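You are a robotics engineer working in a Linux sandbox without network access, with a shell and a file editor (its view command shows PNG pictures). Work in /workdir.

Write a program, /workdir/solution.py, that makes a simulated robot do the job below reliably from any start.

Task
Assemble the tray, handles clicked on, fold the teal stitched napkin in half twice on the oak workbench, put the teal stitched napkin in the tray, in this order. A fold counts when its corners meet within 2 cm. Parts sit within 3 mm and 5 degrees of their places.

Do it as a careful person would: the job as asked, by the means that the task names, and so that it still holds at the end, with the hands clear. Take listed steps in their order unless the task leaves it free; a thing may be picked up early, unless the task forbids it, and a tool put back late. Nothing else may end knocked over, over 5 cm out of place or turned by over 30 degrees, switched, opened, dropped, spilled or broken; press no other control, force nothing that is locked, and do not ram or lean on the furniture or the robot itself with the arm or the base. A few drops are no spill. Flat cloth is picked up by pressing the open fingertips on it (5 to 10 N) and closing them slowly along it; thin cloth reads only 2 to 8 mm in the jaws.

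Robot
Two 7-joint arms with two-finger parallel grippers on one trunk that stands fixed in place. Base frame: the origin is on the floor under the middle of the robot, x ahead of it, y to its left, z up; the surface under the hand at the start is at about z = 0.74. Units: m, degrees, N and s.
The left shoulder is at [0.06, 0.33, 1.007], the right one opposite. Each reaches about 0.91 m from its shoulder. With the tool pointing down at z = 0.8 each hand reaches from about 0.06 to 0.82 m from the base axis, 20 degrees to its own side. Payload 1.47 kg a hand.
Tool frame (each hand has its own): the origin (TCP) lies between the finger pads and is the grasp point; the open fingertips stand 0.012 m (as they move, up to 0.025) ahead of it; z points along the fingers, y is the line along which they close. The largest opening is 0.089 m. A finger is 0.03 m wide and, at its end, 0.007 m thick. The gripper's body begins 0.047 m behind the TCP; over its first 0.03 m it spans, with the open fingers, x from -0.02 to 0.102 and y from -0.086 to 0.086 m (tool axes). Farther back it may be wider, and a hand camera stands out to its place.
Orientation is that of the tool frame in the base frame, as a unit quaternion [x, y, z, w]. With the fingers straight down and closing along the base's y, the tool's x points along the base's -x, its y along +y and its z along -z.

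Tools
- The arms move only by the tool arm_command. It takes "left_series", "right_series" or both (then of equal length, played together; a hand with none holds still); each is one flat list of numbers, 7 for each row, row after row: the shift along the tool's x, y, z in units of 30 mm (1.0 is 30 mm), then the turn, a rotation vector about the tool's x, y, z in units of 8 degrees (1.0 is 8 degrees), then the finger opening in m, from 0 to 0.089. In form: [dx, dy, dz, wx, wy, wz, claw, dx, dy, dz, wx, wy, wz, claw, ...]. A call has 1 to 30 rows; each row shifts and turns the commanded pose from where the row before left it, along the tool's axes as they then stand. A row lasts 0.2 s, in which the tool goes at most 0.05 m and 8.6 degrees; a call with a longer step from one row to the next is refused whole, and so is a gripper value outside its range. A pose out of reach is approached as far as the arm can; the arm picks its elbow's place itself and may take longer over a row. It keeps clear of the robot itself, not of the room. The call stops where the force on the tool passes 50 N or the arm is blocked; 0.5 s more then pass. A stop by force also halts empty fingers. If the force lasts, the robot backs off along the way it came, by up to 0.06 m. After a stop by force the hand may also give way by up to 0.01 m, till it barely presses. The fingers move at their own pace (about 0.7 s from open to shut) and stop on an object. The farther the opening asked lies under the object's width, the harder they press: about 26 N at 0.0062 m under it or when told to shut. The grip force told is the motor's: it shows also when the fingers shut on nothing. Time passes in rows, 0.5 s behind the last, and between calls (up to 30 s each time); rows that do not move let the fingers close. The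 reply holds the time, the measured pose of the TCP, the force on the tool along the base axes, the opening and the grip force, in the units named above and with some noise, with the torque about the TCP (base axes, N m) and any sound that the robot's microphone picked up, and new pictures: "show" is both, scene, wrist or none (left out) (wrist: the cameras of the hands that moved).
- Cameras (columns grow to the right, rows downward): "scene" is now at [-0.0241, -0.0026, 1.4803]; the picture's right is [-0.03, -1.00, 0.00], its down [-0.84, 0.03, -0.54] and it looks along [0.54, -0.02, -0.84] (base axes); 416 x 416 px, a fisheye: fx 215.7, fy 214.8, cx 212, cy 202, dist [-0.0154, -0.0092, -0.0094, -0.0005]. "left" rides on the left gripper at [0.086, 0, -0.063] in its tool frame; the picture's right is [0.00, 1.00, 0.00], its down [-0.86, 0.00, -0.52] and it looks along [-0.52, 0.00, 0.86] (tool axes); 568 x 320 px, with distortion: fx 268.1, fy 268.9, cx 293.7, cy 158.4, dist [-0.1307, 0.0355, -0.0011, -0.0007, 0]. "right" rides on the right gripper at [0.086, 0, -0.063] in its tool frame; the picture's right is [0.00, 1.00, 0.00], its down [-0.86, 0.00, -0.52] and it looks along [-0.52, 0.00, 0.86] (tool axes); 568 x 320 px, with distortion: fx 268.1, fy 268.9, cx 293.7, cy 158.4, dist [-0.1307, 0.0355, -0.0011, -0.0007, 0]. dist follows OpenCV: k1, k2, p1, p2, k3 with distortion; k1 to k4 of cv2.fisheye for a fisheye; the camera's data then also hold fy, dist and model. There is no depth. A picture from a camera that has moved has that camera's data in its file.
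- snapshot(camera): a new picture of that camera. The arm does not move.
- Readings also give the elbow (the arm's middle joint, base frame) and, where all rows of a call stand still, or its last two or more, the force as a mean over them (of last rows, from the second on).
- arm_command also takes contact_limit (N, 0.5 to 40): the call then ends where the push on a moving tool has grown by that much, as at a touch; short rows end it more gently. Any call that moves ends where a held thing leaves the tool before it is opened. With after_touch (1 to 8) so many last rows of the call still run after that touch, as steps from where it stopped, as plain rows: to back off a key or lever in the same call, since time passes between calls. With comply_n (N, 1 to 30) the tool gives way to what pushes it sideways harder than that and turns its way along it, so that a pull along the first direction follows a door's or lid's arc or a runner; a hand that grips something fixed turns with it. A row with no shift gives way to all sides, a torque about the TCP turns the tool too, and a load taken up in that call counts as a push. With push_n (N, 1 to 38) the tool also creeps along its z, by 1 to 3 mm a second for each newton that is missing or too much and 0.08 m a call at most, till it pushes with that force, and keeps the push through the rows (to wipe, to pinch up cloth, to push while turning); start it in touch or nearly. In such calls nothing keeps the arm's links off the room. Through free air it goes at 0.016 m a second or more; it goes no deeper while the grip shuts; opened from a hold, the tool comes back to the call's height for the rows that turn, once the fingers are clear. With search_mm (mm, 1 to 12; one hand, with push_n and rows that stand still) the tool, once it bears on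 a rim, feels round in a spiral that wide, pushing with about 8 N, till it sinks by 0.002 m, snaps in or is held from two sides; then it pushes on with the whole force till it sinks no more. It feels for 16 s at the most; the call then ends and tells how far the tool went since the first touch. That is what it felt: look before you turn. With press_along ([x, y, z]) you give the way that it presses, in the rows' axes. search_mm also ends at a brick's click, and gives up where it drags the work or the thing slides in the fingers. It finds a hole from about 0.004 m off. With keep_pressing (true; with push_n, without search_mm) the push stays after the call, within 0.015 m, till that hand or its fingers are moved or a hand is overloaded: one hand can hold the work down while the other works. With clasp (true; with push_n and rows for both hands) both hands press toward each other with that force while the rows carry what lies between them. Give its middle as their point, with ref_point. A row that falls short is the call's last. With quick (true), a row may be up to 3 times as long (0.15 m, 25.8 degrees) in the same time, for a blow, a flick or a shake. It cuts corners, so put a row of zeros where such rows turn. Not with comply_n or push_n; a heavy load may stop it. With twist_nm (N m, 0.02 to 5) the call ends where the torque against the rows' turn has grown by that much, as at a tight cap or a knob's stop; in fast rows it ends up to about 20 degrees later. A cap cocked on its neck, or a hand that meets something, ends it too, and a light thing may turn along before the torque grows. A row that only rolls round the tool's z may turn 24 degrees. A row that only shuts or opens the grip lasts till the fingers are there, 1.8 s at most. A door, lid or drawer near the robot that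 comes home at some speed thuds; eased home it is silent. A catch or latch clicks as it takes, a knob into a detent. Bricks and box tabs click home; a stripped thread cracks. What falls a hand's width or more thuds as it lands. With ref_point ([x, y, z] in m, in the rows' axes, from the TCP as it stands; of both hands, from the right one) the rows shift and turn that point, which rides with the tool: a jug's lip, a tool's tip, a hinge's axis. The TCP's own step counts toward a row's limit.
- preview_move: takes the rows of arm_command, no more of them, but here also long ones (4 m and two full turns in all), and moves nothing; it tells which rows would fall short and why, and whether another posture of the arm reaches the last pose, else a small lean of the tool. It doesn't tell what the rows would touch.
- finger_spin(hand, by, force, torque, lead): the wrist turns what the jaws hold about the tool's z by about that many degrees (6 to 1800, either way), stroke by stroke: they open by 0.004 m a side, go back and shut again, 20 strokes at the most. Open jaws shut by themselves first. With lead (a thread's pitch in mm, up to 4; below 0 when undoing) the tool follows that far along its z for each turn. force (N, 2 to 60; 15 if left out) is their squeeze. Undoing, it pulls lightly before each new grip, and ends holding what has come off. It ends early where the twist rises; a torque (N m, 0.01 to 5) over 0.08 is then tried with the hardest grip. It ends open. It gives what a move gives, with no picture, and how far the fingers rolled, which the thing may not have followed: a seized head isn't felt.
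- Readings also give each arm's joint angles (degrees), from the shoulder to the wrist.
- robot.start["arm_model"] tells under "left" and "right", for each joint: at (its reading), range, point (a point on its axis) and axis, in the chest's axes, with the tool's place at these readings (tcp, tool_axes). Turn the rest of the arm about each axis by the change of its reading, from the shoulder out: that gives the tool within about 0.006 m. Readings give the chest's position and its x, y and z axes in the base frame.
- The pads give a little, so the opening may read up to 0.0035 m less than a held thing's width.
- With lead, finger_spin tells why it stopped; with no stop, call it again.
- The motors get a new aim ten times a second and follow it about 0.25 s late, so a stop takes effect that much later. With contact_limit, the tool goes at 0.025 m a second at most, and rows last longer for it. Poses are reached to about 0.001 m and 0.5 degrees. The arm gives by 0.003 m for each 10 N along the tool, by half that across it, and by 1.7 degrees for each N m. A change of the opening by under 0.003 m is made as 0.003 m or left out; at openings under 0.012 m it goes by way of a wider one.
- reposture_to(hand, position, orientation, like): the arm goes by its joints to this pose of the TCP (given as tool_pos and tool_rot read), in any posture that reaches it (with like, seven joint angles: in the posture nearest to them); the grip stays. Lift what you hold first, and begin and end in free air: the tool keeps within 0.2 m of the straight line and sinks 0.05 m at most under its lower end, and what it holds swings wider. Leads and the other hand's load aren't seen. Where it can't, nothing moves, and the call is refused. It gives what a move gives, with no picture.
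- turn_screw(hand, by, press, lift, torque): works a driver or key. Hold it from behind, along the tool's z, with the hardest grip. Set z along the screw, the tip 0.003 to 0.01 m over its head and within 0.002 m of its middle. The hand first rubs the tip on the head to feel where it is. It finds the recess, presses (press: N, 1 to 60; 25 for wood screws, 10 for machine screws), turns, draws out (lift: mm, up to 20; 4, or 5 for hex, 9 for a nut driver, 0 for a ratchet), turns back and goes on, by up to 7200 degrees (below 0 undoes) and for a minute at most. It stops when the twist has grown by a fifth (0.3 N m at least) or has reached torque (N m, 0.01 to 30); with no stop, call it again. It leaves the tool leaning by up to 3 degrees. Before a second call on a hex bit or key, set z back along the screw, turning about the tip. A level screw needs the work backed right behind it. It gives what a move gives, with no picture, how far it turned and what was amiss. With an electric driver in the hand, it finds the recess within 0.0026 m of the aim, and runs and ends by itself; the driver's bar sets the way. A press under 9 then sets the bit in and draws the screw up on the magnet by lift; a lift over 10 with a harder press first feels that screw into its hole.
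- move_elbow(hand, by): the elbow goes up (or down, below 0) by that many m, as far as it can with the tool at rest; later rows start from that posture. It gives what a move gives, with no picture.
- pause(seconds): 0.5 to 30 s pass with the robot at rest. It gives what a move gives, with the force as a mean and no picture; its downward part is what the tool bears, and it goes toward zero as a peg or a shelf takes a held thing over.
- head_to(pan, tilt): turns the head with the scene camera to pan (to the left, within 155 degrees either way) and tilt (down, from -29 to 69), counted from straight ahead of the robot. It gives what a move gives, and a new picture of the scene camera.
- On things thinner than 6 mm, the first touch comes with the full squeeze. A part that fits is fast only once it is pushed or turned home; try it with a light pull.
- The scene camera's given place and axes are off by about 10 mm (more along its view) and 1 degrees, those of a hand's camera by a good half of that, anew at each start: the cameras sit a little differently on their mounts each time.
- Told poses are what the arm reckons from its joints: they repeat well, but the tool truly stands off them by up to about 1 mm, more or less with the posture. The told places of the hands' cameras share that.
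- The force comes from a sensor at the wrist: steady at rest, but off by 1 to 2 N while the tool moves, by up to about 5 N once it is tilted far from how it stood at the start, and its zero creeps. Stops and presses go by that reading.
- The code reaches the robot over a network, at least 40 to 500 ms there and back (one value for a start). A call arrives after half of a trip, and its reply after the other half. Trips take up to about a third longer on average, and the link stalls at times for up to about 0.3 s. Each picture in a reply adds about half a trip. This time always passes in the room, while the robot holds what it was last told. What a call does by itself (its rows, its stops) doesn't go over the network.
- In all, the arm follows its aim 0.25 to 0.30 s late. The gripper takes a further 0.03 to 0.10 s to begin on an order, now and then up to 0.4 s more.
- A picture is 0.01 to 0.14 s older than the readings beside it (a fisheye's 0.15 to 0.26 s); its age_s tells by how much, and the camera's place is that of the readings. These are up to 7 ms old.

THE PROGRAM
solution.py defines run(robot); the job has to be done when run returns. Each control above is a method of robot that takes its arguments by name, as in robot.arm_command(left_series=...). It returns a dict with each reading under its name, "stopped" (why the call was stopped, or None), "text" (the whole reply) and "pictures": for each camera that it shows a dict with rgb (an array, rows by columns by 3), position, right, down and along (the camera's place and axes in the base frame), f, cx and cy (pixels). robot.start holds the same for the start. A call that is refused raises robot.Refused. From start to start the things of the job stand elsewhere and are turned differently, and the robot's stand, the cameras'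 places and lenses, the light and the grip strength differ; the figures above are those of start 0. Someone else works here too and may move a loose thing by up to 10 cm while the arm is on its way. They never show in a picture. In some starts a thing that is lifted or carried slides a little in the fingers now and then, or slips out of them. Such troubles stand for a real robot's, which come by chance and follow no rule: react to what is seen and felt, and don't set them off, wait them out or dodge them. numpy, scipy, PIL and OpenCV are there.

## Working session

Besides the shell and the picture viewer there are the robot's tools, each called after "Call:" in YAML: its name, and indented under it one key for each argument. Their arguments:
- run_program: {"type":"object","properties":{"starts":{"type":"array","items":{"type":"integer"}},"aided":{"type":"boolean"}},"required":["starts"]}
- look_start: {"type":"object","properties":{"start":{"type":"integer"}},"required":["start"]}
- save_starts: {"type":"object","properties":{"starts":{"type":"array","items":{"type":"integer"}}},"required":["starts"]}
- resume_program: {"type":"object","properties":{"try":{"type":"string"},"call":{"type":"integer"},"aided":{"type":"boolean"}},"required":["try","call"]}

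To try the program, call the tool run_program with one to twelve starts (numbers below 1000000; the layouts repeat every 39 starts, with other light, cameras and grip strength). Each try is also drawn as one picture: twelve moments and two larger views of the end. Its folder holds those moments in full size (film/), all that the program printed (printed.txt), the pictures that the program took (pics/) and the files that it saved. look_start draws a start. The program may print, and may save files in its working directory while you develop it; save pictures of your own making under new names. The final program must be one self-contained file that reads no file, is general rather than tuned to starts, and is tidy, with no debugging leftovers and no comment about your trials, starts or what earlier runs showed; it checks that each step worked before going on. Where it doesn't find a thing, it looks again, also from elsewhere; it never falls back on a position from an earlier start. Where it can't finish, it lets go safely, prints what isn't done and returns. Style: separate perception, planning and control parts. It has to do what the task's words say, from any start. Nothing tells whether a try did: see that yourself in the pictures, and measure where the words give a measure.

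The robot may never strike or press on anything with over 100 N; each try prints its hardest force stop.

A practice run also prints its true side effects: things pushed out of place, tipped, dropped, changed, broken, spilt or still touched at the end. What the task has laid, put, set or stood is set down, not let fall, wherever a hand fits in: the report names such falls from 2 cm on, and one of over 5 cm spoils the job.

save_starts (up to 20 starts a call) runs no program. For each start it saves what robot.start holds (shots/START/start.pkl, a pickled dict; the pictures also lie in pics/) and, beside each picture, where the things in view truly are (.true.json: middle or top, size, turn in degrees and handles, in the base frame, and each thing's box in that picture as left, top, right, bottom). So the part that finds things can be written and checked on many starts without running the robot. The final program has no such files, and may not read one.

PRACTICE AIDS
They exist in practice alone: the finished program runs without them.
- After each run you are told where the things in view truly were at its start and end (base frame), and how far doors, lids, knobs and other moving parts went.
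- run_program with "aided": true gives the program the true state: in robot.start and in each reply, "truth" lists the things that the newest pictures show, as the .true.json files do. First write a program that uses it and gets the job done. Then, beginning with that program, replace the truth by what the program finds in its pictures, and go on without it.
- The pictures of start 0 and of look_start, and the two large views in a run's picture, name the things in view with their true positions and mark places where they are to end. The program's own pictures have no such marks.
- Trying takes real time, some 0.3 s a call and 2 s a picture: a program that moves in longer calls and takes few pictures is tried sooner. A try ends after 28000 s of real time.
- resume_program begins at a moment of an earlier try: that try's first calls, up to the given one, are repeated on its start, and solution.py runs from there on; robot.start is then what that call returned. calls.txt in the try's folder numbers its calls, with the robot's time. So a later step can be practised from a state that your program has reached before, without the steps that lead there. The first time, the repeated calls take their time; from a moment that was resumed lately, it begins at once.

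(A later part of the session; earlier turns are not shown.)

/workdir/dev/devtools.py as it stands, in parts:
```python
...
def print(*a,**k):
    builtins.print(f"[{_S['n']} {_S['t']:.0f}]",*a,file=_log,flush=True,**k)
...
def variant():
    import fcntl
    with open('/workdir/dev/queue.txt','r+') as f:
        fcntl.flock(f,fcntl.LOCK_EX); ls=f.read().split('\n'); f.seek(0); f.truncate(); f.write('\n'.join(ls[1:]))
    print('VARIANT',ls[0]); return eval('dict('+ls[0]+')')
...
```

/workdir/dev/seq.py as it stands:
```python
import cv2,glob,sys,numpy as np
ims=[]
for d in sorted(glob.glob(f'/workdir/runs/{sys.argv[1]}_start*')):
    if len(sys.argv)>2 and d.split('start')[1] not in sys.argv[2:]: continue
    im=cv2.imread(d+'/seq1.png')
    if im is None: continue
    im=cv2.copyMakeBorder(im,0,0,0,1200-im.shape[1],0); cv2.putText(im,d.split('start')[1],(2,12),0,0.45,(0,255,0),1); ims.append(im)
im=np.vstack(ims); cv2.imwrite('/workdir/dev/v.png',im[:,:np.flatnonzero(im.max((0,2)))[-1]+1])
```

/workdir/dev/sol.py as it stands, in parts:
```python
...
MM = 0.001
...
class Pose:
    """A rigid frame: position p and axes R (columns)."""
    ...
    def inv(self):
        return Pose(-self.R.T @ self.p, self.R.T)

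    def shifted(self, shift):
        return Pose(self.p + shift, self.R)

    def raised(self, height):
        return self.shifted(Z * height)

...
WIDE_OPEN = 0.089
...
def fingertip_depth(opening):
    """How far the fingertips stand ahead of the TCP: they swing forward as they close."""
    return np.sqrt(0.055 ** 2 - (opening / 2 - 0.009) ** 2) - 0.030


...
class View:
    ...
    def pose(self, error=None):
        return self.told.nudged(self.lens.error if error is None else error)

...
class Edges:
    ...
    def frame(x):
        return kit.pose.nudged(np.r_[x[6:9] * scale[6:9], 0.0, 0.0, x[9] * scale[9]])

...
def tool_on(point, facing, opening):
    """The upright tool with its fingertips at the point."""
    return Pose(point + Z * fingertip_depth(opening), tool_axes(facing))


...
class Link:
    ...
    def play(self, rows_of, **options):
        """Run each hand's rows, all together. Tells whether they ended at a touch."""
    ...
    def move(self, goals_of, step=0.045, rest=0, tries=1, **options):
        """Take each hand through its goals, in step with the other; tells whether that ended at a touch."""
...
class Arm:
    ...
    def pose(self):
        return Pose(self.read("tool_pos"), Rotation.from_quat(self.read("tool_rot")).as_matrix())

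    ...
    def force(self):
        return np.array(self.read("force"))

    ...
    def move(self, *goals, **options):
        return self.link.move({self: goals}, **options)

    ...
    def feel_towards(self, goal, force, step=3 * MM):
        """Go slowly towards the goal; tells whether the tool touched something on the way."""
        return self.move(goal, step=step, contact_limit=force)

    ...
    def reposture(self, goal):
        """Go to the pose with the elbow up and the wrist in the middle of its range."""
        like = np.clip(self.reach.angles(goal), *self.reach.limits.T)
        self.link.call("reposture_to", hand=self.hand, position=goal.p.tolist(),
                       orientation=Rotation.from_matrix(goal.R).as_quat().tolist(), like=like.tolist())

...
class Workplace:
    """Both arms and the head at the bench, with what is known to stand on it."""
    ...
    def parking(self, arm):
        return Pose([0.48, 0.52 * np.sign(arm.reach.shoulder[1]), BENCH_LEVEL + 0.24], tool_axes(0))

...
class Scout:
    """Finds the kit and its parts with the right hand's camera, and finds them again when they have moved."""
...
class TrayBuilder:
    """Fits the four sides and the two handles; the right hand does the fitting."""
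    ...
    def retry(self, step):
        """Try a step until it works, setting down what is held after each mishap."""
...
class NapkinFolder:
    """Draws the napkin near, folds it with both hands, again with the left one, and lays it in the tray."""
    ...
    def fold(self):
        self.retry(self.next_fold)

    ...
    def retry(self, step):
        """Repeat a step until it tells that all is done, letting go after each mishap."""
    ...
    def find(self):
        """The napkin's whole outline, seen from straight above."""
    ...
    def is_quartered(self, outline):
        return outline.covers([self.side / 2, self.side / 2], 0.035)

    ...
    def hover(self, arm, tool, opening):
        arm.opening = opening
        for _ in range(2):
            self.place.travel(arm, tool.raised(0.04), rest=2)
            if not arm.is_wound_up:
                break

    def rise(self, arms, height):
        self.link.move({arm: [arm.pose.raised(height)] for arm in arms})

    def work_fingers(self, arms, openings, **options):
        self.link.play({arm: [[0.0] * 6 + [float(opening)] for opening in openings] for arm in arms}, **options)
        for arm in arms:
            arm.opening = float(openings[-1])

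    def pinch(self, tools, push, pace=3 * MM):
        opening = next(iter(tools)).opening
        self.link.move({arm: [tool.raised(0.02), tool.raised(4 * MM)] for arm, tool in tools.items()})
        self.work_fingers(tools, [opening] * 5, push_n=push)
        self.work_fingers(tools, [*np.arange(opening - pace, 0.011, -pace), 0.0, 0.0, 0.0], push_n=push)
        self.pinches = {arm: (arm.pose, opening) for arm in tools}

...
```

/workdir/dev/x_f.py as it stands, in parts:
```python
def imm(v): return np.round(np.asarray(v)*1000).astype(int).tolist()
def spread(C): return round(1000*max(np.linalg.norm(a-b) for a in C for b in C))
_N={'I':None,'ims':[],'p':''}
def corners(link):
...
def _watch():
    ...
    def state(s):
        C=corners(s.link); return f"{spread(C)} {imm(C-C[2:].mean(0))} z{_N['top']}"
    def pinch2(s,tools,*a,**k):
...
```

View /workdir/dev/v.png

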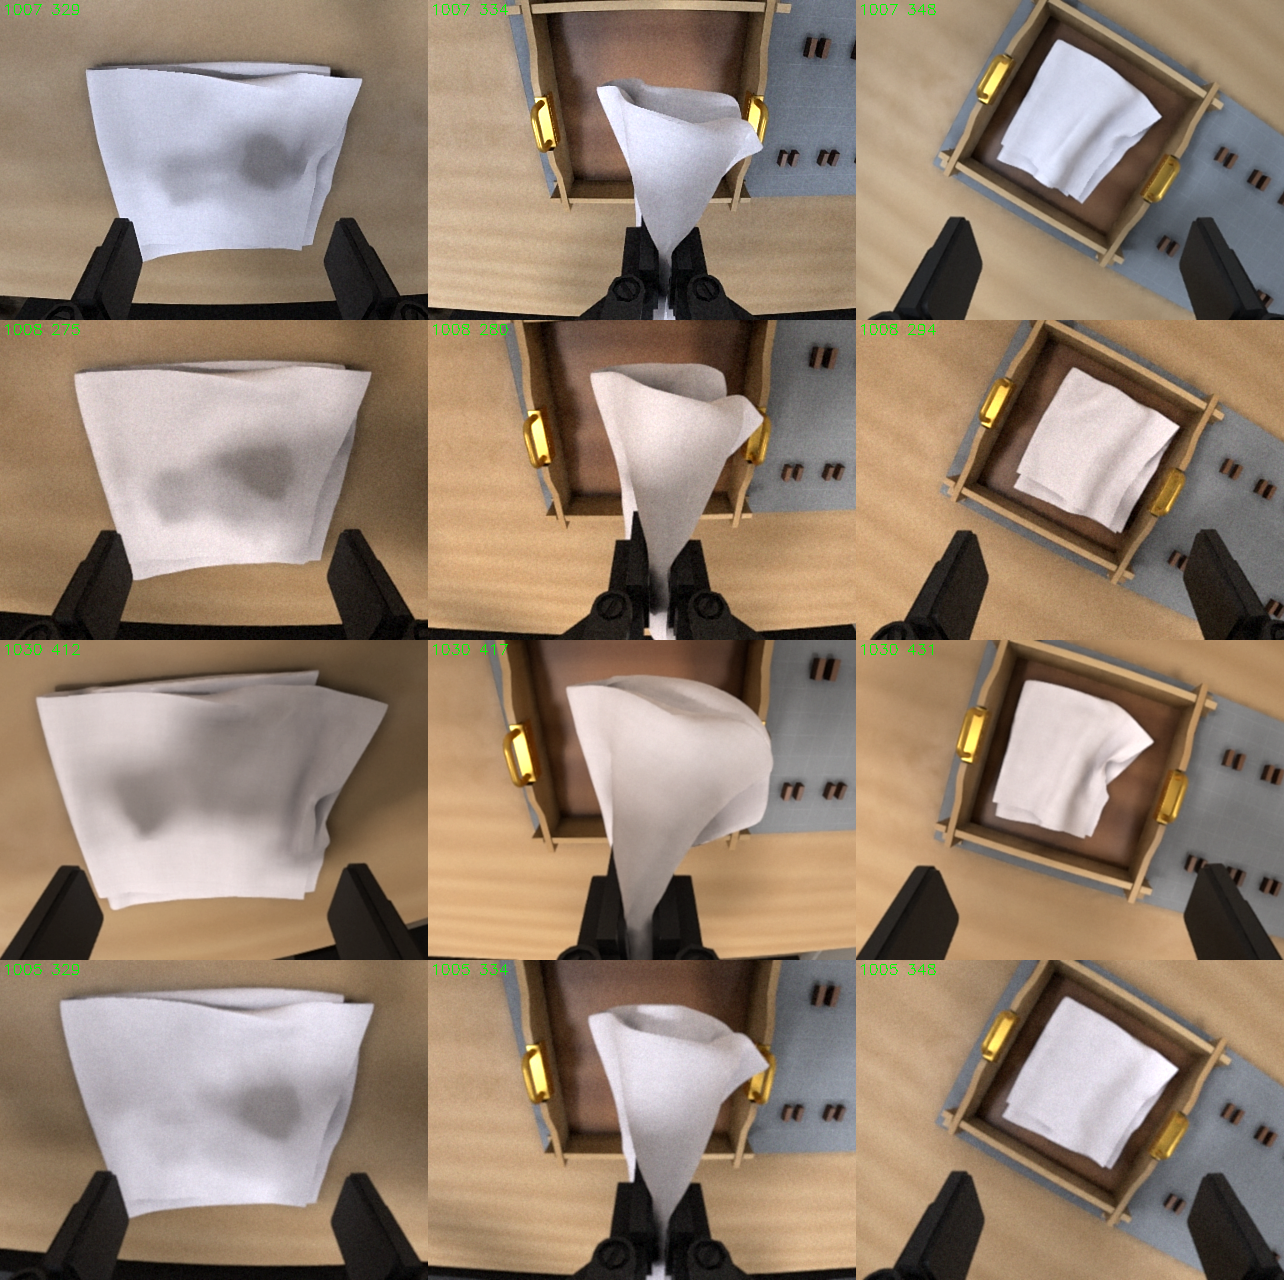

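```bash
cd /workdir; ls dev; cat dev/build.sh; cat dev/devtools.py | head -120
```

```text
brief.sh
build.sh
c0.npy
c1.py
c2.py
cl.sh
devtools.py
dr.sh
dv.py
e2.sh
ed1.py
ed2.py
ed3.py
ed4.py
ed5.py
ev.sh
fin.sh
final_061.py
h10.py
h11.py
h12.py
h13.py
h9.py
kin0.py
last.sh
lastpic.sh
lg.sh
lib0.py
logs.sh
m0.png
m1.png
meas.py
mont.py
multi.sh
old
pk.py
pk.sh
queue.txt
seq.py
sol.py
sq.py
sq.sh
sq2.py
sq2.sh
src_058
src_062
src_064
sub.py
summ.py
summ.txt
summ2.py
t0.png
t1.png
t1.py
t2.png
t2.py
t3.png
t3.py
t4.py
t5.py
t_a.py
t_b.py
t_c.py
t_calib.py
t_col.py
t_col2.py
t_fs.py
t_h.py
t_hang.py
t_kit.py
t_m.py
t_n0.py
t_n1.py
t_o1.py
t_plan.py
t_side.py
t_slide.py
v.png
v2.png
x_calib.py
x_d.py
x_f.py
x_h1.py
x_h2.py
x_n1.py
x_n10.py
x_n11.py
x_n12.py
x_n2.py
x_n3.py
x_n4.py
x_n5.py
x_n6.py
x_n7.py
x_n8.py
x_n9.py
x_p.py
x_p1.py
x_p2.py
x_p3.py
x_p4.py
x_push.py
x_q1.py
x_r.py
x_s1.py
x_s2.py
x_s3.py
x_s4.py
x_side1.py
xl.py
xm.py
xn.py
xq.py
xs.py
xt.py
#!/bin/bash
# usage: build.sh            final build
#        build.sh dev [x.py] build with logging (and an experiment)
cd /workdir
if [ -z "$1" ]; then cat src/*.py > solution.py; else shift; cat src/*.py dev/devtools.py "$@" > solution.py; fi
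cat src/*.py > dev/sol.py
python3 -m py_compile solution.py

# ---- development only ----
import sys, builtins, pickle, time, os, json, traceback, functools
_log=open('log.txt','w'); _S={'n':0,'t':0.0,'truth':[],'meta':{}}
def print(*a,**k):
    builtins.print(f"[{_S['n']} {_S['t']:.0f}]",*a,file=_log,flush=True,**k)
def truth(name): return [t for t in _S['truth'] if name in t['name']]
def mm(v): return np.round(np.asarray(v)*1000,1).tolist()
def fp(p): return None if p is None else f"{mm(p.p)} yaw {p.yaw:.1f} tilt {p.tilt:.1f}"
def mm6(p): return f"{mm(p.p)} {np.degrees(rotation_vector(p.R)).round(2).tolist()}"
def variant():
    import fcntl
    with open('/workdir/dev/queue.txt','r+') as f:
        fcntl.flock(f,fcntl.LOCK_EX); ls=f.read().split('\n'); f.seek(0); f.truncate(); f.write('\n'.join(ls[1:]))
    print('VARIANT',ls[0]); return eval('dict('+ls[0]+')')
_known=('stopped','text','clock','pictures','truth','chest position','chest axes','head pan, tilt','arm_model')
class Recorder:
    def __init__(s,robot):
        s.r=robot; s.Refused=robot.Refused; s.start=dict(robot.start)
        if 'arm_model' not in s.start: s.start['arm_model']=pickle.load(open('/workdir/shots/0/start.pkl','rb'))['arm_model']
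        _S['truth']=s.start.get('truth',[]); s.meta=open('meta.jsonl','w')
    def __getattr__(s,name):
        def f(**k):
            _S['n']+=1
            try: r=getattr(s.r,name)(**k)
            except s.Refused as e: print('REFUSED',name,e); raise
            _S['t']=r.get('clock',_S['t'])
            if r.get('pictures'): _S['truth']=r.get('truth',[])
            odd={q:v for q,v in r.items() if q not in _known and not q.startswith(('left_','right_')) and 'joints allow' not in q and q!='taken' and not q.startswith(('stopped in','stops so'))}
            opts={q:v for q,v in k.items() if not q.endswith('series') and q not in('press_along','like','orientation')}
            hands=[h for h in('left','right') if h+'_series' in k or k.get('hand')==h]
            if name!='snapshot': print('  .',name[:5],opts or '',*[f"{h[0]}{mm(r[h+'_tool_pos'])} F{r[h+'_force']} w{r[h+'_grip_width']*1000:.1f} J{np.round(r[h+'_joint angles']).astype(int).tolist()}".replace(', ',',') for h in hands],(r['stopped'] or '')[:90])
            if odd: print('ODD',odd,opts)
            s.meta.write(json.dumps(dict(n=_S['n'],name=name,t=_S['t'],w={h:r.get(h+'_grip_width') for h in('left','right')},truth=r.get('truth') if r.get('pictures') else None))+'\n'); s.meta.flush()
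            return r
        return f
def trace(owner,name,after=None,before=None):
    g=globals(); fn=g[name] if owner is None else getattr(owner,name)
    @functools.wraps(fn)
    def w(*a,**k):
        b=before and before(*a,**k)
        if b: print('>',name,b)
        t=time.process_time(); r=fn(*a,**k)
        if after:
            try: print('<',name,after(r,*a,**k),f'({time.process_time()-t:.1f}s)')
            except Exception: print('trace error',traceback.format_exc()[-300:])
        return r
    if owner is None: g[name]=w
    else: setattr(owner,name,w)
def near_truth(name,p):
    ts=truth(name)
    if not ts: return 'no truth'
    t=min(ts,key=lambda t:length(np.array(t['centre'])-p)); return f"err {mm(p-np.array(t['centre']))} true yaw {t['yaw']} tilt {t['tilt']}"
def keep_state(place,tag):
    pickle.dump(dict(kit=place.kit and (place.kit.pose.p,place.kit.pose.R,[(q.kind,q.pose.p,q.pose.R,q.fitted) for q in place.kit.parts]),lens={a:(l.error,l.bench_colour) for a,l in(('left',place.left.lens),('right',place.right.lens),('scene',place.head_lens))}),open(f'state_{tag}.pkl','wb'))
trace(None,'calibrate',lambda r,v,kit,d:f"{mm(v[0].lens.error[:3])} {np.degrees(v[0].lens.error[3:]).round(2)} share {r[1]:.2f} {near_truth('napkin tray',r[0](Z*0.010))} yaw {r[0].yaw:.2f}")
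trace(None,'fit_tray',lambda r,v,kit,*a,**k:f"share {r[1]:.2f} d {mm(r[0].p-kit.pose.p)} {r[0].yaw:.2f} {near_truth('napkin tray',r[0](Z*0.010))}")
trace(None,'fit_standing_side',lambda r,v,side,*a,**k:f"share {r[1]:.2f} {fp(r[0])} {near_truth(side.kind.split()[0],r[0](Z*(0.017 if 'plain' in side.kind else 0.021)))}")
trace(None,'find_side',lambda r,v,side,*a,**k:f"score {r[1]:.2f} {fp(r[0])} {near_truth(side.kind.split()[0],r[0](Z*(0.017 if 'plain' in side.kind else 0.021)))}")
trace(None,'find_handle',lambda r,*a,**k:r and f"{fp(r)} {near_truth('handle',r(Z*0.018))}")
_fh=fit_handle
def fit_handle(patches,guess,*doubt):
    r=_fh(patches,guess,*doubt)
    if sys._getframe(1).f_code.co_name!='<genexpr>': print('< fit_handle',f"cost {r[2]:.0f} share {r[1]:.2f} d {mm6(guess.inv()@r[0])} {near_truth('handle',r[0](Z*0.018))}")
    return r
trace(None,'plan_fitting',lambda r,reach,part,*a:r and f"{part.kind} tip {mm(r[0].tool(Z*0.0245))} lean {angle_between(r[0].tool.R[:,2],-Z):.0f} tilt {r[1].tilt:.0f} spare {reach.spare(r[1]@r[0].tool)*1000:.0f} roll {reach.roll(part.pose@r[0].tool):.0f} {reach.roll(r[1]@r[0].tool):.0f} goal {mm((r[1]@r[0].tool).p)}")
trace(None,'plan_loose_grasp',lambda r,reach,part,*a:r and f"{r[1]} w {mm(r[0].width)} op {mm(r[0].opening)} tip {mm(r[0].tool(Z*fingertip_depth(r[0].width)))} z {r[0].tool.R[:,2].round(2)} roll {reach.roll(part.pose@r[0].tool):.0f}")
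trace(TrayBuilder,'stand_aside',lambda r,s,p:f'{r} {p.kind}')
trace(None,'plan_push',lambda r,*a:f"{mm(r[0].p)} {r[0].R[:,2].round(2)} {mm(r[1])}")
trace(None,'plan_spot',lambda r,*a:mm(r))
trace(TrayBuilder,'is_home',lambda r,s,p:f"{r} {p.kind} {fp((s.kit.pose@p.place).inv()@p.pose)}")
trace(TrayBuilder,'reseat',lambda r,s,p,*a:p.kind)
trace(TrayBuilder,'sound',lambda r,s,p:f"{mm(s.arm.pose.p[2]-_S['z0']-0.007)}",lambda s,p:_S.update(z0=(p@s.arm.grasp.tool).p[2]))
for _n in('lower','thread'): trace(TrayBuilder,_n,lambda r,s,p,h:f"off {mm(p.pose.p-h.p)} tq {np.round(s.arm.read('ft_torque'),2).tolist()}",lambda s,p,h:f"{mm(p.pose.p-h.p)} rot {np.degrees(rotation_vector(p.pose.R@h.R.T)).round(2)}")
trace(None,'plan_entry',lambda r,k,g:f"{mm(r.p-g.p)} {wrap(r.yaw-g.yaw):.2f}")
_ss=shows_side
def shows_side(views,side,kit):
    print('shows_side',side.kind,round(SIDE_TOPS[side.kind].fit(views, side.pose, (1, 1, 1, 0.01, 0.5, 0.5), lambda _: kit.uprights(), (3, 2))[1],2)); return _ss(views,side,kit)
trace(TrayBuilder,'slide_in',lambda r,s,w,*k:f"{r} {'slot' if k else 'rim'} {w.round(1)}")
TrayBuilder.ATTEMPTS=4
trace(TrayBuilder,'survey',lambda r,s:keep_state(s.place,'survey'))
trace(TrayBuilder,'fit_sides',lambda r,s:keep_state(s.place,'sides'))
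trace(TrayBuilder,'fit_handles',lambda r,s:keep_state(s.place,'handles'))
_run=run
def run(robot):
    try: (globals().get('experiment') or _run)(Recorder(robot))
    except Exception: print('CRASH',traceback.format_exc())
    print('END')
```

```bash
cd /workdir; ls -lt dev/x*.py | head -8; cat dev/x_n12.py | head -90
```

```text
-rw-r--r-- 1 agent agent  3288 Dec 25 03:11 dev/x_f.py
-rw-r--r-- 1 agent agent  2115 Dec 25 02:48 dev/x_d.py
-rw-r--r-- 1 agent agent  3645 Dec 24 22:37 dev/x_r.py
-rw-r--r-- 1 agent agent  1695 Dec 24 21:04 dev/x_s4.py
-rw-r--r-- 1 agent agent   751 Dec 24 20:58 dev/x_s3.py
-rw-r--r-- 1 agent agent  1499 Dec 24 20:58 dev/xt.py
-rw-r--r-- 1 agent agent  1639 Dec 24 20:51 dev/x_s2.py
-rw-r--r-- 1 agent agent   256 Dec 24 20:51 dev/xs.py
def run(robot):
    v=dict(op=0.04,lean=25,ze=0.009,rel=0.03,drag=0.04,off=0.025,op2=0.04,off3=0.015,op3=0.04,ten=0.0015,sh=0.0,psi=-1,sh2=0.0,b=0.018,in3=0.022); K=Cl(robot,v); L,R=K.L,K.R
    def top(n,c): C=K.top(n,c); return C,nap_rect(pickle.load(open(n+'.pkl','rb')))
    C=K.start(); T=K.T; op=v['op']; kw={k:v[k] for k in('lean','ze','rel','drag')}
    for t in range(4):
        C=K.C(); N=K.flat(C); e=N.R[:,1]
        G=[tip_pose(((C[a]+C[b])/2-s*e*v['b']-N.R[:,0]*v['sh'])*[1,1,0]+Z*0.7415,heading(s*e),0,op) for a,b,s in((0,1,1),(2,3,-1))]
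        K.pinch([L,R],G,op,9); d=N.inv()(K.C())-N.inv()(C); print('S pinch',np.round(d[:,0]*1000).astype(int).tolist())
        if max(abs(d[0,0]+d[1,0]),abs(d[2,0]+d[3,0]))<0.009 or t==3: break
        L.opening=R.opening=op+0.01; K.play([L,R],[[0]*6+[w] for w in np.arange(0.012,op+0.0101,0.004)],push_n=6); K.mv([L,R],[[A.pose.shifted(Z*0.02)] for A in (L,R)])
    F1=Pose([0.46,T[1]+0.245,0.7415]); lay4(K,[L,R],N,F1,0.114,ten=v['ten'],name='l1',**kw)
    R.reposture(K.PR); C,(c,w,h,a)=top('w1',F1([-0.04,0,0])); print('RESULT1',[mm((C[a]-C[b]))[:2].tolist() for a,b in((0,1),(2,3))],K.topz)
    F0=K.strip(C); op=v['op2']
    F0=F0.shifted(-F0.R[:,0]*v['sh2']); arms=[L]
    firm2(K,arms,lambda op,t:[tip_pose(F0([0,v['off']+0.004*t,0]),heading(-F0.R[:,1])+v['psi'],0,op)],[op,0.06,0.036,0.054]); print('S pinch',K.rel(F0,K.C()-C+F0.p))
    F1=Pose([0.47,T[1]+0.215,0.7435]); lay4(K,arms,F0,F1,0.114,name='l2',**kw)
    C,(c,w,h,a)=top('w2',F1([-0.04,0,0])); print('RESULT2',spread(C),K.rel(F1),K.topz)
    op=v['op3']; S=Pose(c,turn(Z,a)); k=S.inv()(C)
    F0=S@Pose([w/2-v['in3'],0,0]); off=v['off3']; F1=Pose([0.47,T[1]+0.215,0.7435])
    firm2(K,[L],lambda op,t:[tip_pose(F0([0,off+0.004*t,0]),a+90,0,op)],[op,0.034,0.048]); print('S pinch',K.rel(F0,K.C()-C+F0.p))
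    kw['drag']=0.02; lay4(K,[L],F0,F1,0.105,**kw)
    C,_=top('w3',F1([-0.04,0,0])); print('RESULT3',spread(C),K.rel(F1),K.topz)
```

```bash
cd /workdir; cat > dev/x_c.py <<'P'
VARS={'a':dict(ff=0,f=5,op=0.089),'b':dict(ff=1,f=5,op=0.089),'c':dict(ff=1,f=9,op=0.089),'d':dict(ff=1,f=5,op=0.068)}
def experiment(robot):
    order=variant()['order']
    place=Workplace(robot); scout=Scout(place); tray,N=TrayBuilder(place,scout),NapkinFolder(place,scout)
    for arm in (place.left,place.right): arm.reposture(place.parking(arm))
    tray.retry(scout.find_kit); tray.retry(scout.calibrate_left)
    N.fold(); arm=place.left
    def state():
        C=corners(N.link); return C,f"{spread(C)} {imm(C-C[2:].mean(0))} z{_N['top']}".replace(' ','')
    for key in order:
        v=VARS[key]; sq=N.find()
        if not N.is_quartered(sq): print('TRIAL not quartered'); break
        C0,_=state()
        take=tool_on(sq.frame([-8*MM,-4*MM,2.5*MM]),sq.frame.yaw,v['op'])
        goal=Pose([N.layout.open.p[0]-0.02,N.layout.open.p[1]-0.02,sq.frame.p[2]]); give=goal@sq.frame.inv()@take
        N.hover(arm,take,v['op']); N.pinch({arm:take},6,4*MM); w=arm.width
        give=give.raised(arm.pose.p[2]-take.p[2])
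        arm.move(arm.pose.raised(0.145),give.shifted([0.15,0,0.145]),give.raised(0.145),step=0.02,rest=3); w2=arm.width
        arm.move(give.raised(0.06),step=0.012); arm.feel_towards(give.raised(5*MM),5,5*MM)
        N.pinches={}; N.work_fingers([arm],[0.0]*5,push_n=v['f']); z0=arm.pose.p[2]
        wide=min(v['op']+0.015,WIDE_OPEN); ops=np.linspace(0.012,wide,int((wide-0.012)/0.004)+2)
        rows=[[0,0,v['ff']*(fingertip_depth(a)-fingertip_depth(b))/0.03,0,0,0,b] for a,b in zip(ops,ops[1:])]+[[0.0]*6+[wide]]
        N.link.play({arm:rows},push_n=v['f']); arm.opening=wide; F=arm.force[2]
        N.rise([arm],0.06); C1,s=state(); N.last_seen=goal.p; o=N.find()
        print('TRIAL',key,f"w{w*1000:.1f}/{w2*1000:.1f} h{(z0-fingertip_depth(0)-0.74)*1000:.0f} F{F:.0f} {spread(C0)}->{s} d{imm(o.frame.p-goal.p)[:2]} ds{imm(o.size-sq.size)}".replace(', ',','))
P
python3 - <<'P'
import itertools
o=['abcdab','bcdabc','cdabcd','dabcda','badcba','cbadcb','dcbadc','adcbad','bacdbc','cabdca','bdcabd','cadbca']
open('/workdir/dev/queue.txt','w').write('\n'.join(f"order='{x}'" for x in o)+'\n')
P
dev/build.sh dev dev/x_f.py dev/x_c.py
```

```text
(no output)
```

Call:
run_program:
  starts: [1007,1008,1030,1033,1021,1001,1004,1013]
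  aided: true

```text
start 1007: the program ran to its end; ended at 430 s after 191 calls; force stops 0; side effects: none; picture: runs/066_start1007/film.png
truly, at the start (base frame, m): notched tray side middle [0.638, -0.12, 0.767], turned 0.0 degrees; plain tray side middle [0.638, -0.166, 0.763], turned 0.0 degrees; notched tray side middle [0.638, -0.212, 0.767], turned 0.0 degrees; plain tray side middle [0.638, -0.258, 0.763], turned 0.0 degrees; brass handle middle [0.678, -0.37, 0.748], turned -46.0 degrees; brass handle middle [0.52, -0.302, 0.748], turned -77.0 degrees; teal stitched napkin middle [0.581, 0.319, 0.741], its own corners [[0.732, 0.224, 0.741], [0.68, 0.462, 0.742], [0.438, 0.412, 0.741], [0.491, 0.173, 0.743]], 100% lying open; oak workbench top [0.648, -0.29, 0.74], turned -90.0 degrees; tray top [0.638, 0.025, 0.754], turned -90.0 degrees; tray parts board middle [0.638, -0.11, 0.751], turned -90.0 degrees; napkin tray middle [0.638, 0.025, 0.75], turned -90.0 degrees
truly, at the end (base frame, m): notched tray side middle [0.638, -0.12, 0.767], turned 0.0 degrees; plain tray side middle [0.638, -0.166, 0.763], turned 0.0 degrees; notched tray side middle [0.638, -0.212, 0.767], turned 0.0 degrees; plain tray side middle [0.638, -0.258, 0.763], turned 0.0 degrees; brass handle middle [0.52, -0.302, 0.748], turned -77.0 degrees; teal stitched napkin middle [0.432, 0.266, 0.752], its own corners [[0.379, 0.247, 0.741], [0.372, 0.235, 0.745], [0.381, 0.228, 0.741], [0.376, 0.241, 0.741]], 19% lying open; oak workbench top [0.648, -0.29, 0.74], turned -90.0 degrees; tray top [0.638, 0.025, 0.754], turned -90.0 degrees; napkin tray middle [0.638, 0.025, 0.75], turned -90.0 degrees

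start 1008: the program ran to its end; ended at 293 s after 119 calls; force stops 0; side effects: none; picture: runs/066_start1008/film.png
truly, at the start (base frame, m): notched tray side middle [0.638, -0.17, 0.767], turned 0.0 degrees; plain tray side middle [0.638, -0.216, 0.763], turned 0.0 degrees; notched tray side middle [0.638, -0.262, 0.767], turned 0.0 degrees; plain tray side middle [0.638, -0.308, 0.763], turned 0.0 degrees; brass handle middle [0.688, -0.238, 0.764], turned -4.0 degrees; brass handle middle [0.567, -0.393, 0.75], turned -41.0 degrees; teal stitched napkin middle [0.648, 0.294, 0.741], its own corners [[0.814, 0.228, 0.741], [0.718, 0.453, 0.742], [0.49, 0.358, 0.741], [0.587, 0.134, 0.743]], 100% lying open; oak workbench top [0.648, -0.34, 0.74], turned -90.0 degrees; tray top [0.638, -0.025, 0.754], turned -90.0 degrees; tray parts board middle [0.638, -0.16, 0.751], turned -90.0 degrees; napkin tray middle [0.638, -0.025, 0.75], turned -90.0 degrees
truly, at the end (base frame, m): notched tray side middle [0.638, -0.17, 0.767], turned 0.0 degrees; plain tray side middle [0.638, -0.216, 0.763], turned 0.0 degrees; notched tray side middle [0.638, -0.262, 0.767], turned 0.0 degrees; plain tray side middle [0.638, -0.308, 0.763], turned 0.0 degrees; brass handle middle [0.567, -0.393, 0.75], turned -41.0 degrees; teal stitched napkin middle [0.433, 0.211, 0.75], its own corners [[0.378, 0.198, 0.744], [0.369, 0.172, 0.75], [0.375, 0.193, 0.74], [0.373, 0.201, 0.741]], 22% lying open; oak workbench top [0.648, -0.34, 0.74], turned -90.0 degrees; tray top [0.638, -0.025, 0.754], turned -90.0 degrees; napkin tray middle [0.638, -0.025, 0.75], turned -90.0 degrees; tray parts board middle [0.638, -0.16, 0.751], turned -90.0 degrees

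start 1030: the program ran to its end; ended at 401 s after 168 calls; force stops 0; side effects: none; picture: runs/066_start1030/film.png
truly, at the start (base frame, m): notched tray side middle [0.688, -0.27, 0.767], turned 0.0 degrees; plain tray side middle [0.688, -0.316, 0.763], turned 0.0 degrees; notched tray side middle [0.688, -0.362, 0.767], turned 0.0 degrees; plain tray side middle [0.688, -0.408, 0.763], turned 0.0 degrees; brass handle middle [0.762, -0.494, 0.75], turned -5.0 degrees; brass handle middle [0.584, -0.502, 0.75], turned -127.0 degrees; teal stitched napkin middle [0.745, 0.173, 0.741], its own corners [[0.827, 0.014, 0.741], [0.903, 0.246, 0.742], [0.669, 0.325, 0.741], [0.593, 0.093, 0.743]], 100% lying open; oak workbench top [0.698, -0.44, 0.74], turned -90.0 degrees; tray top [0.688, -0.125, 0.754], turned -90.0 degrees; napkin tray middle [0.688, -0.125, 0.75], turned -90.0 degrees
truly, at the end (base frame, m): notched tray side middle [0.688, -0.27, 0.767], turned 0.0 degrees; plain tray side middle [0.688, -0.316, 0.763], turned 0.0 degrees; notched tray side middle [0.688, -0.362, 0.767], turned 0.0 degrees; plain tray side middle [0.688, -0.408, 0.763], turned 0.0 degrees; brass handle middle [0.584, -0.502, 0.75], turned -127.0 degrees; teal stitched napkin middle [0.479, 0.116, 0.749], its own corners [[0.423, 0.094, 0.741], [0.413, 0.086, 0.742], [0.418, 0.076, 0.745], [0.418, 0.097, 0.741]], 22% lying open; oak workbench top [0.698, -0.44, 0.74], turned -90.0 degrees; tray top [0.688, -0.125, 0.754], turned -90.0 degrees; napkin tray middle [0.688, -0.125, 0.75], turned -90.0 degrees; tray parts board middle [0.688, -0.26, 0.751], turned -90.0 degrees

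start 1033: the program ran to its end; ended at 533 s after 210 calls; force stops 0; side effects: none; picture: runs/066_start1033/film.png
truly, at the start (base frame, m): notched tray side middle [0.588, -0.17, 0.767], turned 0.0 degrees; plain tray side middle [0.588, -0.216, 0.763], turned 0.0 degrees; notched tray side middle [0.588, -0.262, 0.767], turned 0.0 degrees; plain tray side middle [0.588, -0.308, 0.763], turned 0.0 degrees; brass handle middle [0.742, -0.368, 0.744], turned -120.0 degrees; brass handle middle [0.47, -0.368, 0.749], turned -149.0 degrees; teal stitched napkin middle [0.633, 0.275, 0.741], its own corners [[0.797, 0.204, 0.741], [0.709, 0.431, 0.742], [0.478, 0.345, 0.741], [0.566, 0.117, 0.743]], 100% lying open; oak workbench top [0.598, -0.34, 0.74], turned -90.0 degrees; tray top [0.588, -0.025, 0.754], turned -90.0 degrees; napkin tray middle [0.588, -0.025, 0.75], turned -90.0 degrees; tray parts board middle [0.588, -0.16, 0.751], turned -90.0 degrees
truly, at the end (base frame, m): notched tray side middle [0.588, -0.17, 0.767], turned 0.0 degrees; plain tray side middle [0.588, -0.216, 0.763], turned 0.0 degrees; notched tray side middle [0.588, -0.262, 0.767], turned 0.0 degrees; plain tray side middle [0.588, -0.308, 0.763], turned 0.0 degrees; brass handle middle [0.47, -0.368, 0.749], turned -149.0 degrees; teal stitched napkin middle [0.383, 0.206, 0.752], its own corners [[0.327, 0.206, 0.744], [0.325, 0.199, 0.742], [0.325, 0.208, 0.741], [0.33, 0.206, 0.743]], 17% lying open; oak workbench top [0.598, -0.34, 0.74], turned -90.0 degrees; tray top [0.588, -0.025, 0.754], turned -90.0 degrees; napkin tray middle [0.588, -0.025, 0.75], turned -90.0 degrees; tray parts board middle [0.588, -0.16, 0.751], turned -90.0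 degrees

start 1021: the program ran to its end; ended at 339 s after 152 calls; force stops 0; side effects: none; picture: runs/066_start1021/film.png
truly, at the start (base frame, m): notched tray side middle [0.588, -0.22, 0.767], turned 0.0 degrees; plain tray side middle [0.588, -0.266, 0.763], turned 0.0 degrees; notched tray side middle [0.588, -0.312, 0.767], turned 0.0 degrees; plain tray side middle [0.588, -0.358, 0.763], turned 0.0 degrees; brass handle middle [0.609, -0.177, 0.757], turned -108.0 degrees; brass handle middle [0.479, -0.405, 0.75], turned -11.0 degrees; teal stitched napkin middle [0.559, 0.209, 0.741], its own corners [[0.667, 0.066, 0.741], [0.703, 0.308, 0.742], [0.459, 0.346, 0.741], [0.424, 0.104, 0.743]], 100% lying open; oak workbench top [0.598, -0.39, 0.74], turned -90.0 degrees; tray top [0.588, -0.075, 0.754], turned -90.0 degrees; napkin tray middle [0.588, -0.075, 0.75], turned -90.0 degrees
truly, at the end (base frame, m): notched tray side middle [0.588, -0.22, 0.767], turned 0.0 degrees; plain tray side middle [0.588, -0.266, 0.763], turned 0.0 degrees; notched tray side middle [0.588, -0.312, 0.767], turned 0.0 degrees; plain tray side middle [0.588, -0.358, 0.763], turned 0.0 degrees; brass handle middle [0.609, -0.177, 0.757], turned -108.0 degrees; brass handle middle [0.479, -0.405, 0.75], turned -11.0 degrees; teal stitched napkin middle [0.384, 0.168, 0.748], its own corners [[0.332, 0.15, 0.748], [0.319, 0.128, 0.742], [0.331, 0.114, 0.752], [0.328, 0.154, 0.742]], 25% lying open; oak workbench top [0.598, -0.39, 0.74], turned -90.0 degrees; tray top [0.588, -0.075, 0.754], turned -90.0 degrees; napkin tray middle [0.588, -0.075, 0.75], turned -90.0 degrees; tray parts board middle [0.588, -0.21, 0.751], turned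 -90.0 degrees

start 1001: the program ran to its end; ended at 249 s after 103 calls; force stops 0; side effects: none; picture: runs/066_start1001/film.png
truly, at the start (base frame, m): notched tray side middle [0.688, -0.12, 0.767], turned 0.0 degrees; plain tray side middle [0.688, -0.166, 0.763], turned 0.0 degrees; notched tray side middle [0.688, -0.212, 0.767], turned 0.0 degrees; plain tray side middle [0.688, -0.258, 0.763], turned 0.0 degrees; brass handle middle [0.76, -0.419, 0.744], turned 0.0 degrees; brass handle middle [0.618, -0.29, 0.75], turned -179.0 degrees; teal stitched napkin middle [0.702, 0.335, 0.741], its own corners [[0.848, 0.231, 0.741], [0.809, 0.472, 0.742], [0.565, 0.435, 0.741], [0.603, 0.194, 0.743]], 100% lying open; oak workbench top [0.698, -0.29, 0.74], turned -90.0 degrees; tray top [0.688, 0.025, 0.754], turned -90.0 degrees; napkin tray middle [0.688, 0.025, 0.75], turned -90.0 degrees
truly, at the end (base frame, m): notched tray side middle [0.688, -0.12, 0.767], turned 0.0 degrees; plain tray side middle [0.688, -0.166, 0.763], turned 0.0 degrees; notched tray side middle [0.688, -0.212, 0.767], turned 0.0 degrees; plain tray side middle [0.688, -0.258, 0.763], turned 0.0 degrees; teal stitched napkin middle [0.481, 0.258, 0.744], its own corners [[0.426, 0.206, 0.741], [0.42, 0.207, 0.75], [0.427, 0.195, 0.751], [0.422, 0.202, 0.749]], 26% lying open; oak workbench top [0.698, -0.29, 0.74], turned -90.0 degrees; tray top [0.688, 0.025, 0.754], turned -90.0 degrees; napkin tray middle [0.688, 0.025, 0.75], turned -90.0 degrees; tray parts board middle [0.688, -0.11, 0.751], turned -90.0 degrees

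start 1004: the program ran to its end; ended at 317 s after 138 calls; force stops 0; side effects: none; picture: runs/066_start1004/film.png
truly, at the start (base frame, m): notched tray side middle [0.688, -0.22, 0.767], turned 0.0 degrees; plain tray side middle [0.688, -0.266, 0.763], turned 0.0 degrees; notched tray side middle [0.688, -0.312, 0.767], turned 0.0 degrees; plain tray side middle [0.688, -0.358, 0.763], turned 0.0 degrees; brass handle middle [0.711, -0.244, 0.75], turned -4.0 degrees; brass handle middle [0.662, -0.448, 0.75], turned -177.0 degrees; teal stitched napkin middle [0.642, 0.268, 0.741], its own corners [[0.789, 0.165, 0.741], [0.748, 0.406, 0.742], [0.504, 0.367, 0.741], [0.545, 0.126, 0.743]], 100% lying open; oak workbench top [0.698, -0.39, 0.74], turned -90.0 degrees; tray top [0.688, -0.075, 0.754], turned -90.0 degrees
truly, at the end (base frame, m): notched tray side middle [0.688, -0.22, 0.767], turned 0.0 degrees; plain tray side middle [0.688, -0.266, 0.763], turned 0.0 degrees; notched tray side middle [0.688, -0.312, 0.767], turned 0.0 degrees; plain tray side middle [0.688, -0.358, 0.763], turned 0.0 degrees; teal stitched napkin middle [0.485, 0.161, 0.744], its own corners [[0.428, 0.105, 0.742], [0.426, 0.108, 0.749], [0.428, 0.101, 0.747], [0.424, 0.11, 0.744]], 27% lying open; oak workbench top [0.698, -0.39, 0.74], turned -90.0 degrees; tray top [0.688, -0.075, 0.754], turned -90.0 degrees; napkin tray middle [0.688, -0.075, 0.75], turned -90.0 degrees; tray parts board middle [0.688, -0.21, 0.751], turned -90.0 degrees

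start 1013: the program ran to its end; ended at 476 s after 189 calls; force stops 0; side effects: none; picture: runs/066_start1013/film.png
truly, at the start (base frame, m): notched tray side middle [0.588, -0.22, 0.767], turned 0.0 degrees; plain tray side middle [0.588, -0.266, 0.763], turned 0.0 degrees; notched tray side middle [0.588, -0.312, 0.767], turned 0.0 degrees; plain tray side middle [0.588, -0.358, 0.763], turned 0.0 degrees; brass handle middle [0.684, -0.529, 0.744], turned 111.0 degrees; brass handle middle [0.485, -0.404, 0.75], turned 67.0 degrees; teal stitched napkin middle [0.637, 0.259, 0.741], its own corners [[0.779, 0.15, 0.741], [0.749, 0.393, 0.742], [0.503, 0.364, 0.741], [0.534, 0.122, 0.743]], 100% lying open; oak workbench top [0.598, -0.39, 0.74], turned -90.0 degrees; tray top [0.588, -0.075, 0.754], turned -90.0 degrees; napkin tray middle [0.588, -0.075, 0.75], turned -90.0 degrees
truly, at the end (base frame, m): notched tray side middle [0.588, -0.22, 0.767], turned 0.0 degrees; plain tray side middle [0.588, -0.266, 0.763], turned 0.0 degrees; notched tray side middle [0.588, -0.312, 0.767], turned 0.0 degrees; plain tray side middle [0.588, -0.358, 0.763], turned 0.0 degrees; brass handle middle [0.485, -0.404, 0.75], turned 67.0 degrees; teal stitched napkin middle [0.382, 0.162, 0.745], its own corners [[0.328, 0.107, 0.744], [0.317, 0.113, 0.745], [0.318, 0.107, 0.744], [0.327, 0.112, 0.743]], 26% lying open; oak workbench top [0.598, -0.39, 0.74], turned -90.0 degrees; tray top [0.588, -0.075, 0.754], turned -90.0 degrees; napkin tray middle [0.588, -0.075, 0.75], turned -90.0 degrees; tray parts board middle [0.588, -0.21, 0.751], turned -90.0 degrees
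```

```bash
cd /workdir; cat > dev/tr.sh <<'P'
#!/bin/bash
for d in /workdir/runs/$1_start*; do echo "== ${d##*start} $(grep -h RESULT1 $d/log.txt | cut -d' ' -f4- | tr -d ' ')"; grep -hE "TRIAL|CRASH|Mishap|Error|Failed" $d/log.txt | sed 's/^\[[0-9 ]*\] //; s/TRIAL //' | cut -c1-150; done
P
chmod +x dev/tr.sh; dev/tr.sh 066; python3 dev/seq.py 066
```

```text
== 1001 [[2,0],[-1,0]]w[1.8,1.8]
CRASH Traceback (most recent call last):
    raise Mishap(stopped)
<run_path>.Mishap: stopped in row 2 (left hand): the held thing left the tool; the commanded pose is now the measured one
== 1004 [[6,1],[-1,1]]w[2.0,3.6]
a w7.1/6.8 h5 F3 12->10[[-1,1,5],[1,-7,3],[2,-3,-1],[-2,3,2]]z17 d[0,-5] ds[-1,-2]
d w4.1/4.1 h5 F5 10->11[[0,0,7],[2,-8,3],[2,-3,-1],[-2,2,2]]z18 d[1,-7] ds[0,2]
CRASH Traceback (most recent call last):
    raise Mishap(stopped)
<run_path>.Mishap: stopped in row 2 (left hand): the held thing left the tool; the commanded pose is now the measured one
== 1007 [[1,1],[-1,0]]w[2.1,3.2]
b w7.6/7.1 h6 F5 10->12[[-5,1,4],[-6,-8,2],[3,-3,0],[-3,3,0]]z21 d[0,4] ds[1,-5]
a w6.4/6.0 h6 F5 12->13[[-5,-4,3],[-5,-11,0],[4,-2,-1],[-4,2,0]]z30 d[0,4] ds[0,-6]
d w5.3/4.8 h4 F3 13->13[[-6,-3,4],[-6,-10,3],[4,-2,0],[-4,2,0]]z17 d[-1,2] ds[2,8]
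c w4.4/3.9 h4 F10 13->13[[-5,-4,4],[-5,-11,2],[3,-3,0],[-3,2,0]]z19 d[3,-3] ds[1,0]
b w6.9/6.4 h4 F4 13->20[[-3,-12,1],[-5,-18,0],[3,1,0],[-3,-1,0]]z30 d[3,8] ds[3,-9]
a w5.5/5.3 h4 F4 20->19[[-6,-9,4],[4,-16,0],[2,3,0],[-2,-3,0]]z41 d[4,1] ds[2,-7]
== 1008 [[1,1],[-1,0]]w[2.9,1.5]
d w7.6/6.8 h6 F4 18->24[[-5,-3,3],[-4,-11,0],[1,12,-1],[-1,-12,0]]z29 d[-2,-20] ds[2,-9]
CRASH Traceback (most recent call last):
    raise Mishap(stopped)
<run_path>.Mishap: stopped in row 2 (left hand): the held thing left the tool; the commanded pose is now the measured one
== 1013 [[2,0],[-1,0]]w[1.6,3.2]
b w5.2/4.8 h4 F5 19->19[[-15,6,3],[-11,-2,0],[1,-3,-1],[-1,2,1]]z17 d[2,-3] ds[-3,-1]
c w6.0/4.0 h7 F9 19->13[[-13,1,1],[-9,-6,1],[0,-1,0],[0,1,0]]z16 d[1,-1] ds[-2,1]
d w4.0/4.0 h7 F4 13->15[[-13,6,2],[-9,-4,3],[1,-2,0],[-1,2,1]]z17 d[0,-2] ds[1,2]
a w7.2/6.8 h6 F3 15->14[[-13,3,1],[-9,-4,1],[0,-2,1],[0,3,0]]z21 d[3,6] ds[0,-6]
b w4.8/4.8 h3 F6 14->14[[-13,3,0],[-10,-5,-1],[1,-3,0],[-1,3,-1]]z19 d[0,1] ds[0,3]
c w6.4/6.0 h3 F8 14->13[[-11,4,1],[-10,-3,0],[1,-3,0],[-1,3,-1]]z19 d[1,-1] ds[2,0]
== 1021 [[3,0],[-1,-1]]w[3.2,3.2]
d w7.6/6.7 h5 F4 16->19[[-6,7,3],[-1,-11,-1],[3,-3,-1],[-3,3,0]]z16 d[1,-8] ds[-2,-5]
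a w4.3/4.3 h7 F6 19->28[[-5,-8,1],[2,-25,-3],[3,-3,-2],[-3,3,2]]z26 d[3,6] ds[3,-5]
b w4.0/4.0 h4 F6 28->42[[-13,-22,-1],[-4,-39,3],[4,-3,1],[-4,3,-2]]z26 d[0,-3] ds[-3,2]
CRASH Traceback (most recent call last):
    raise Mishap(stopped)
<run_path>.Mishap: stopped in row 2 (left hand): the held thing left the tool; the commanded pose is now the measured one
== 1030 [[2,0],[-1,0]]w[3.5,1.9]
c w4.5/4.5 h4 F10 12->13[[-3,-7,6],[-2,-12,3],[3,-1,0],[-3,1,0]]z21 d[3,-5] ds[2,-6]
b w4.8/4.8 h3 F5 13->13[[-5,-5,3],[-3,-11,1],[2,-2,0],[-2,2,0]]z27 d[1,3] ds[2,1]
a w4.8/4.5 h4 F5 13->19[[-5,-9,1],[-6,-16,0],[2,-4,0],[-2,4,0]]z36 d[2,3] ds[1,-4]
d w6.4/6.1 h5 F5 19->25[[-2,-14,0],[-2,-23,1],[2,-2,-1],[-2,2,0]]z33 d[-1,-1] ds[-2,2]
CRASH Traceback (most recent call last):
    raise Mishap(stopped)
<run_path>.Mishap: stopped in row 2 (left hand): the held thing left the tool; the commanded pose is now the measured one
== 1033 [[3,1],[-1,0]]w[2.1,2.1]
Mishap: a layer of the napkin stayed behind.
a w6.4/6.0 h6 F3 7->9[[-7,3,4],[-7,-3,2],[-1,-2,-1],[1,2,1]]z16 d[0,-4] ds[-2,-2]
b w6.9/6.4 h5 F5 9->9[[-7,-3,0],[-6,-5,-1],[-1,-2,-1],[1,2,0]]z34 d[3,9] ds[2,-11]
c w4.4/4.4 h4 F9 9->39[[5,-36,1],[-6,-8,1],[-1,3,1],[1,-3,0]]z36 d[0,2] ds[1,-17]
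d w6.0/4.8 h6 F5 39->38[[6,-37,1],[-5,-10,1],[0,1,1],[0,-1,0]]z35 d[1,2] ds[-3,3]
a w6.0/4.8 h8 F2 38->25[[-3,-23,-1],[-5,-7,0],[-2,2,0],[2,-2,0]]z38 d[3,-13] ds[0,-15]
b w6.9/6.4 h3 F3 25->9[[-4,-7,-2],[-4,2,-3],[-2,0,0],[2,0,-1]]z35 d[2,-2] ds[-2,4]
```

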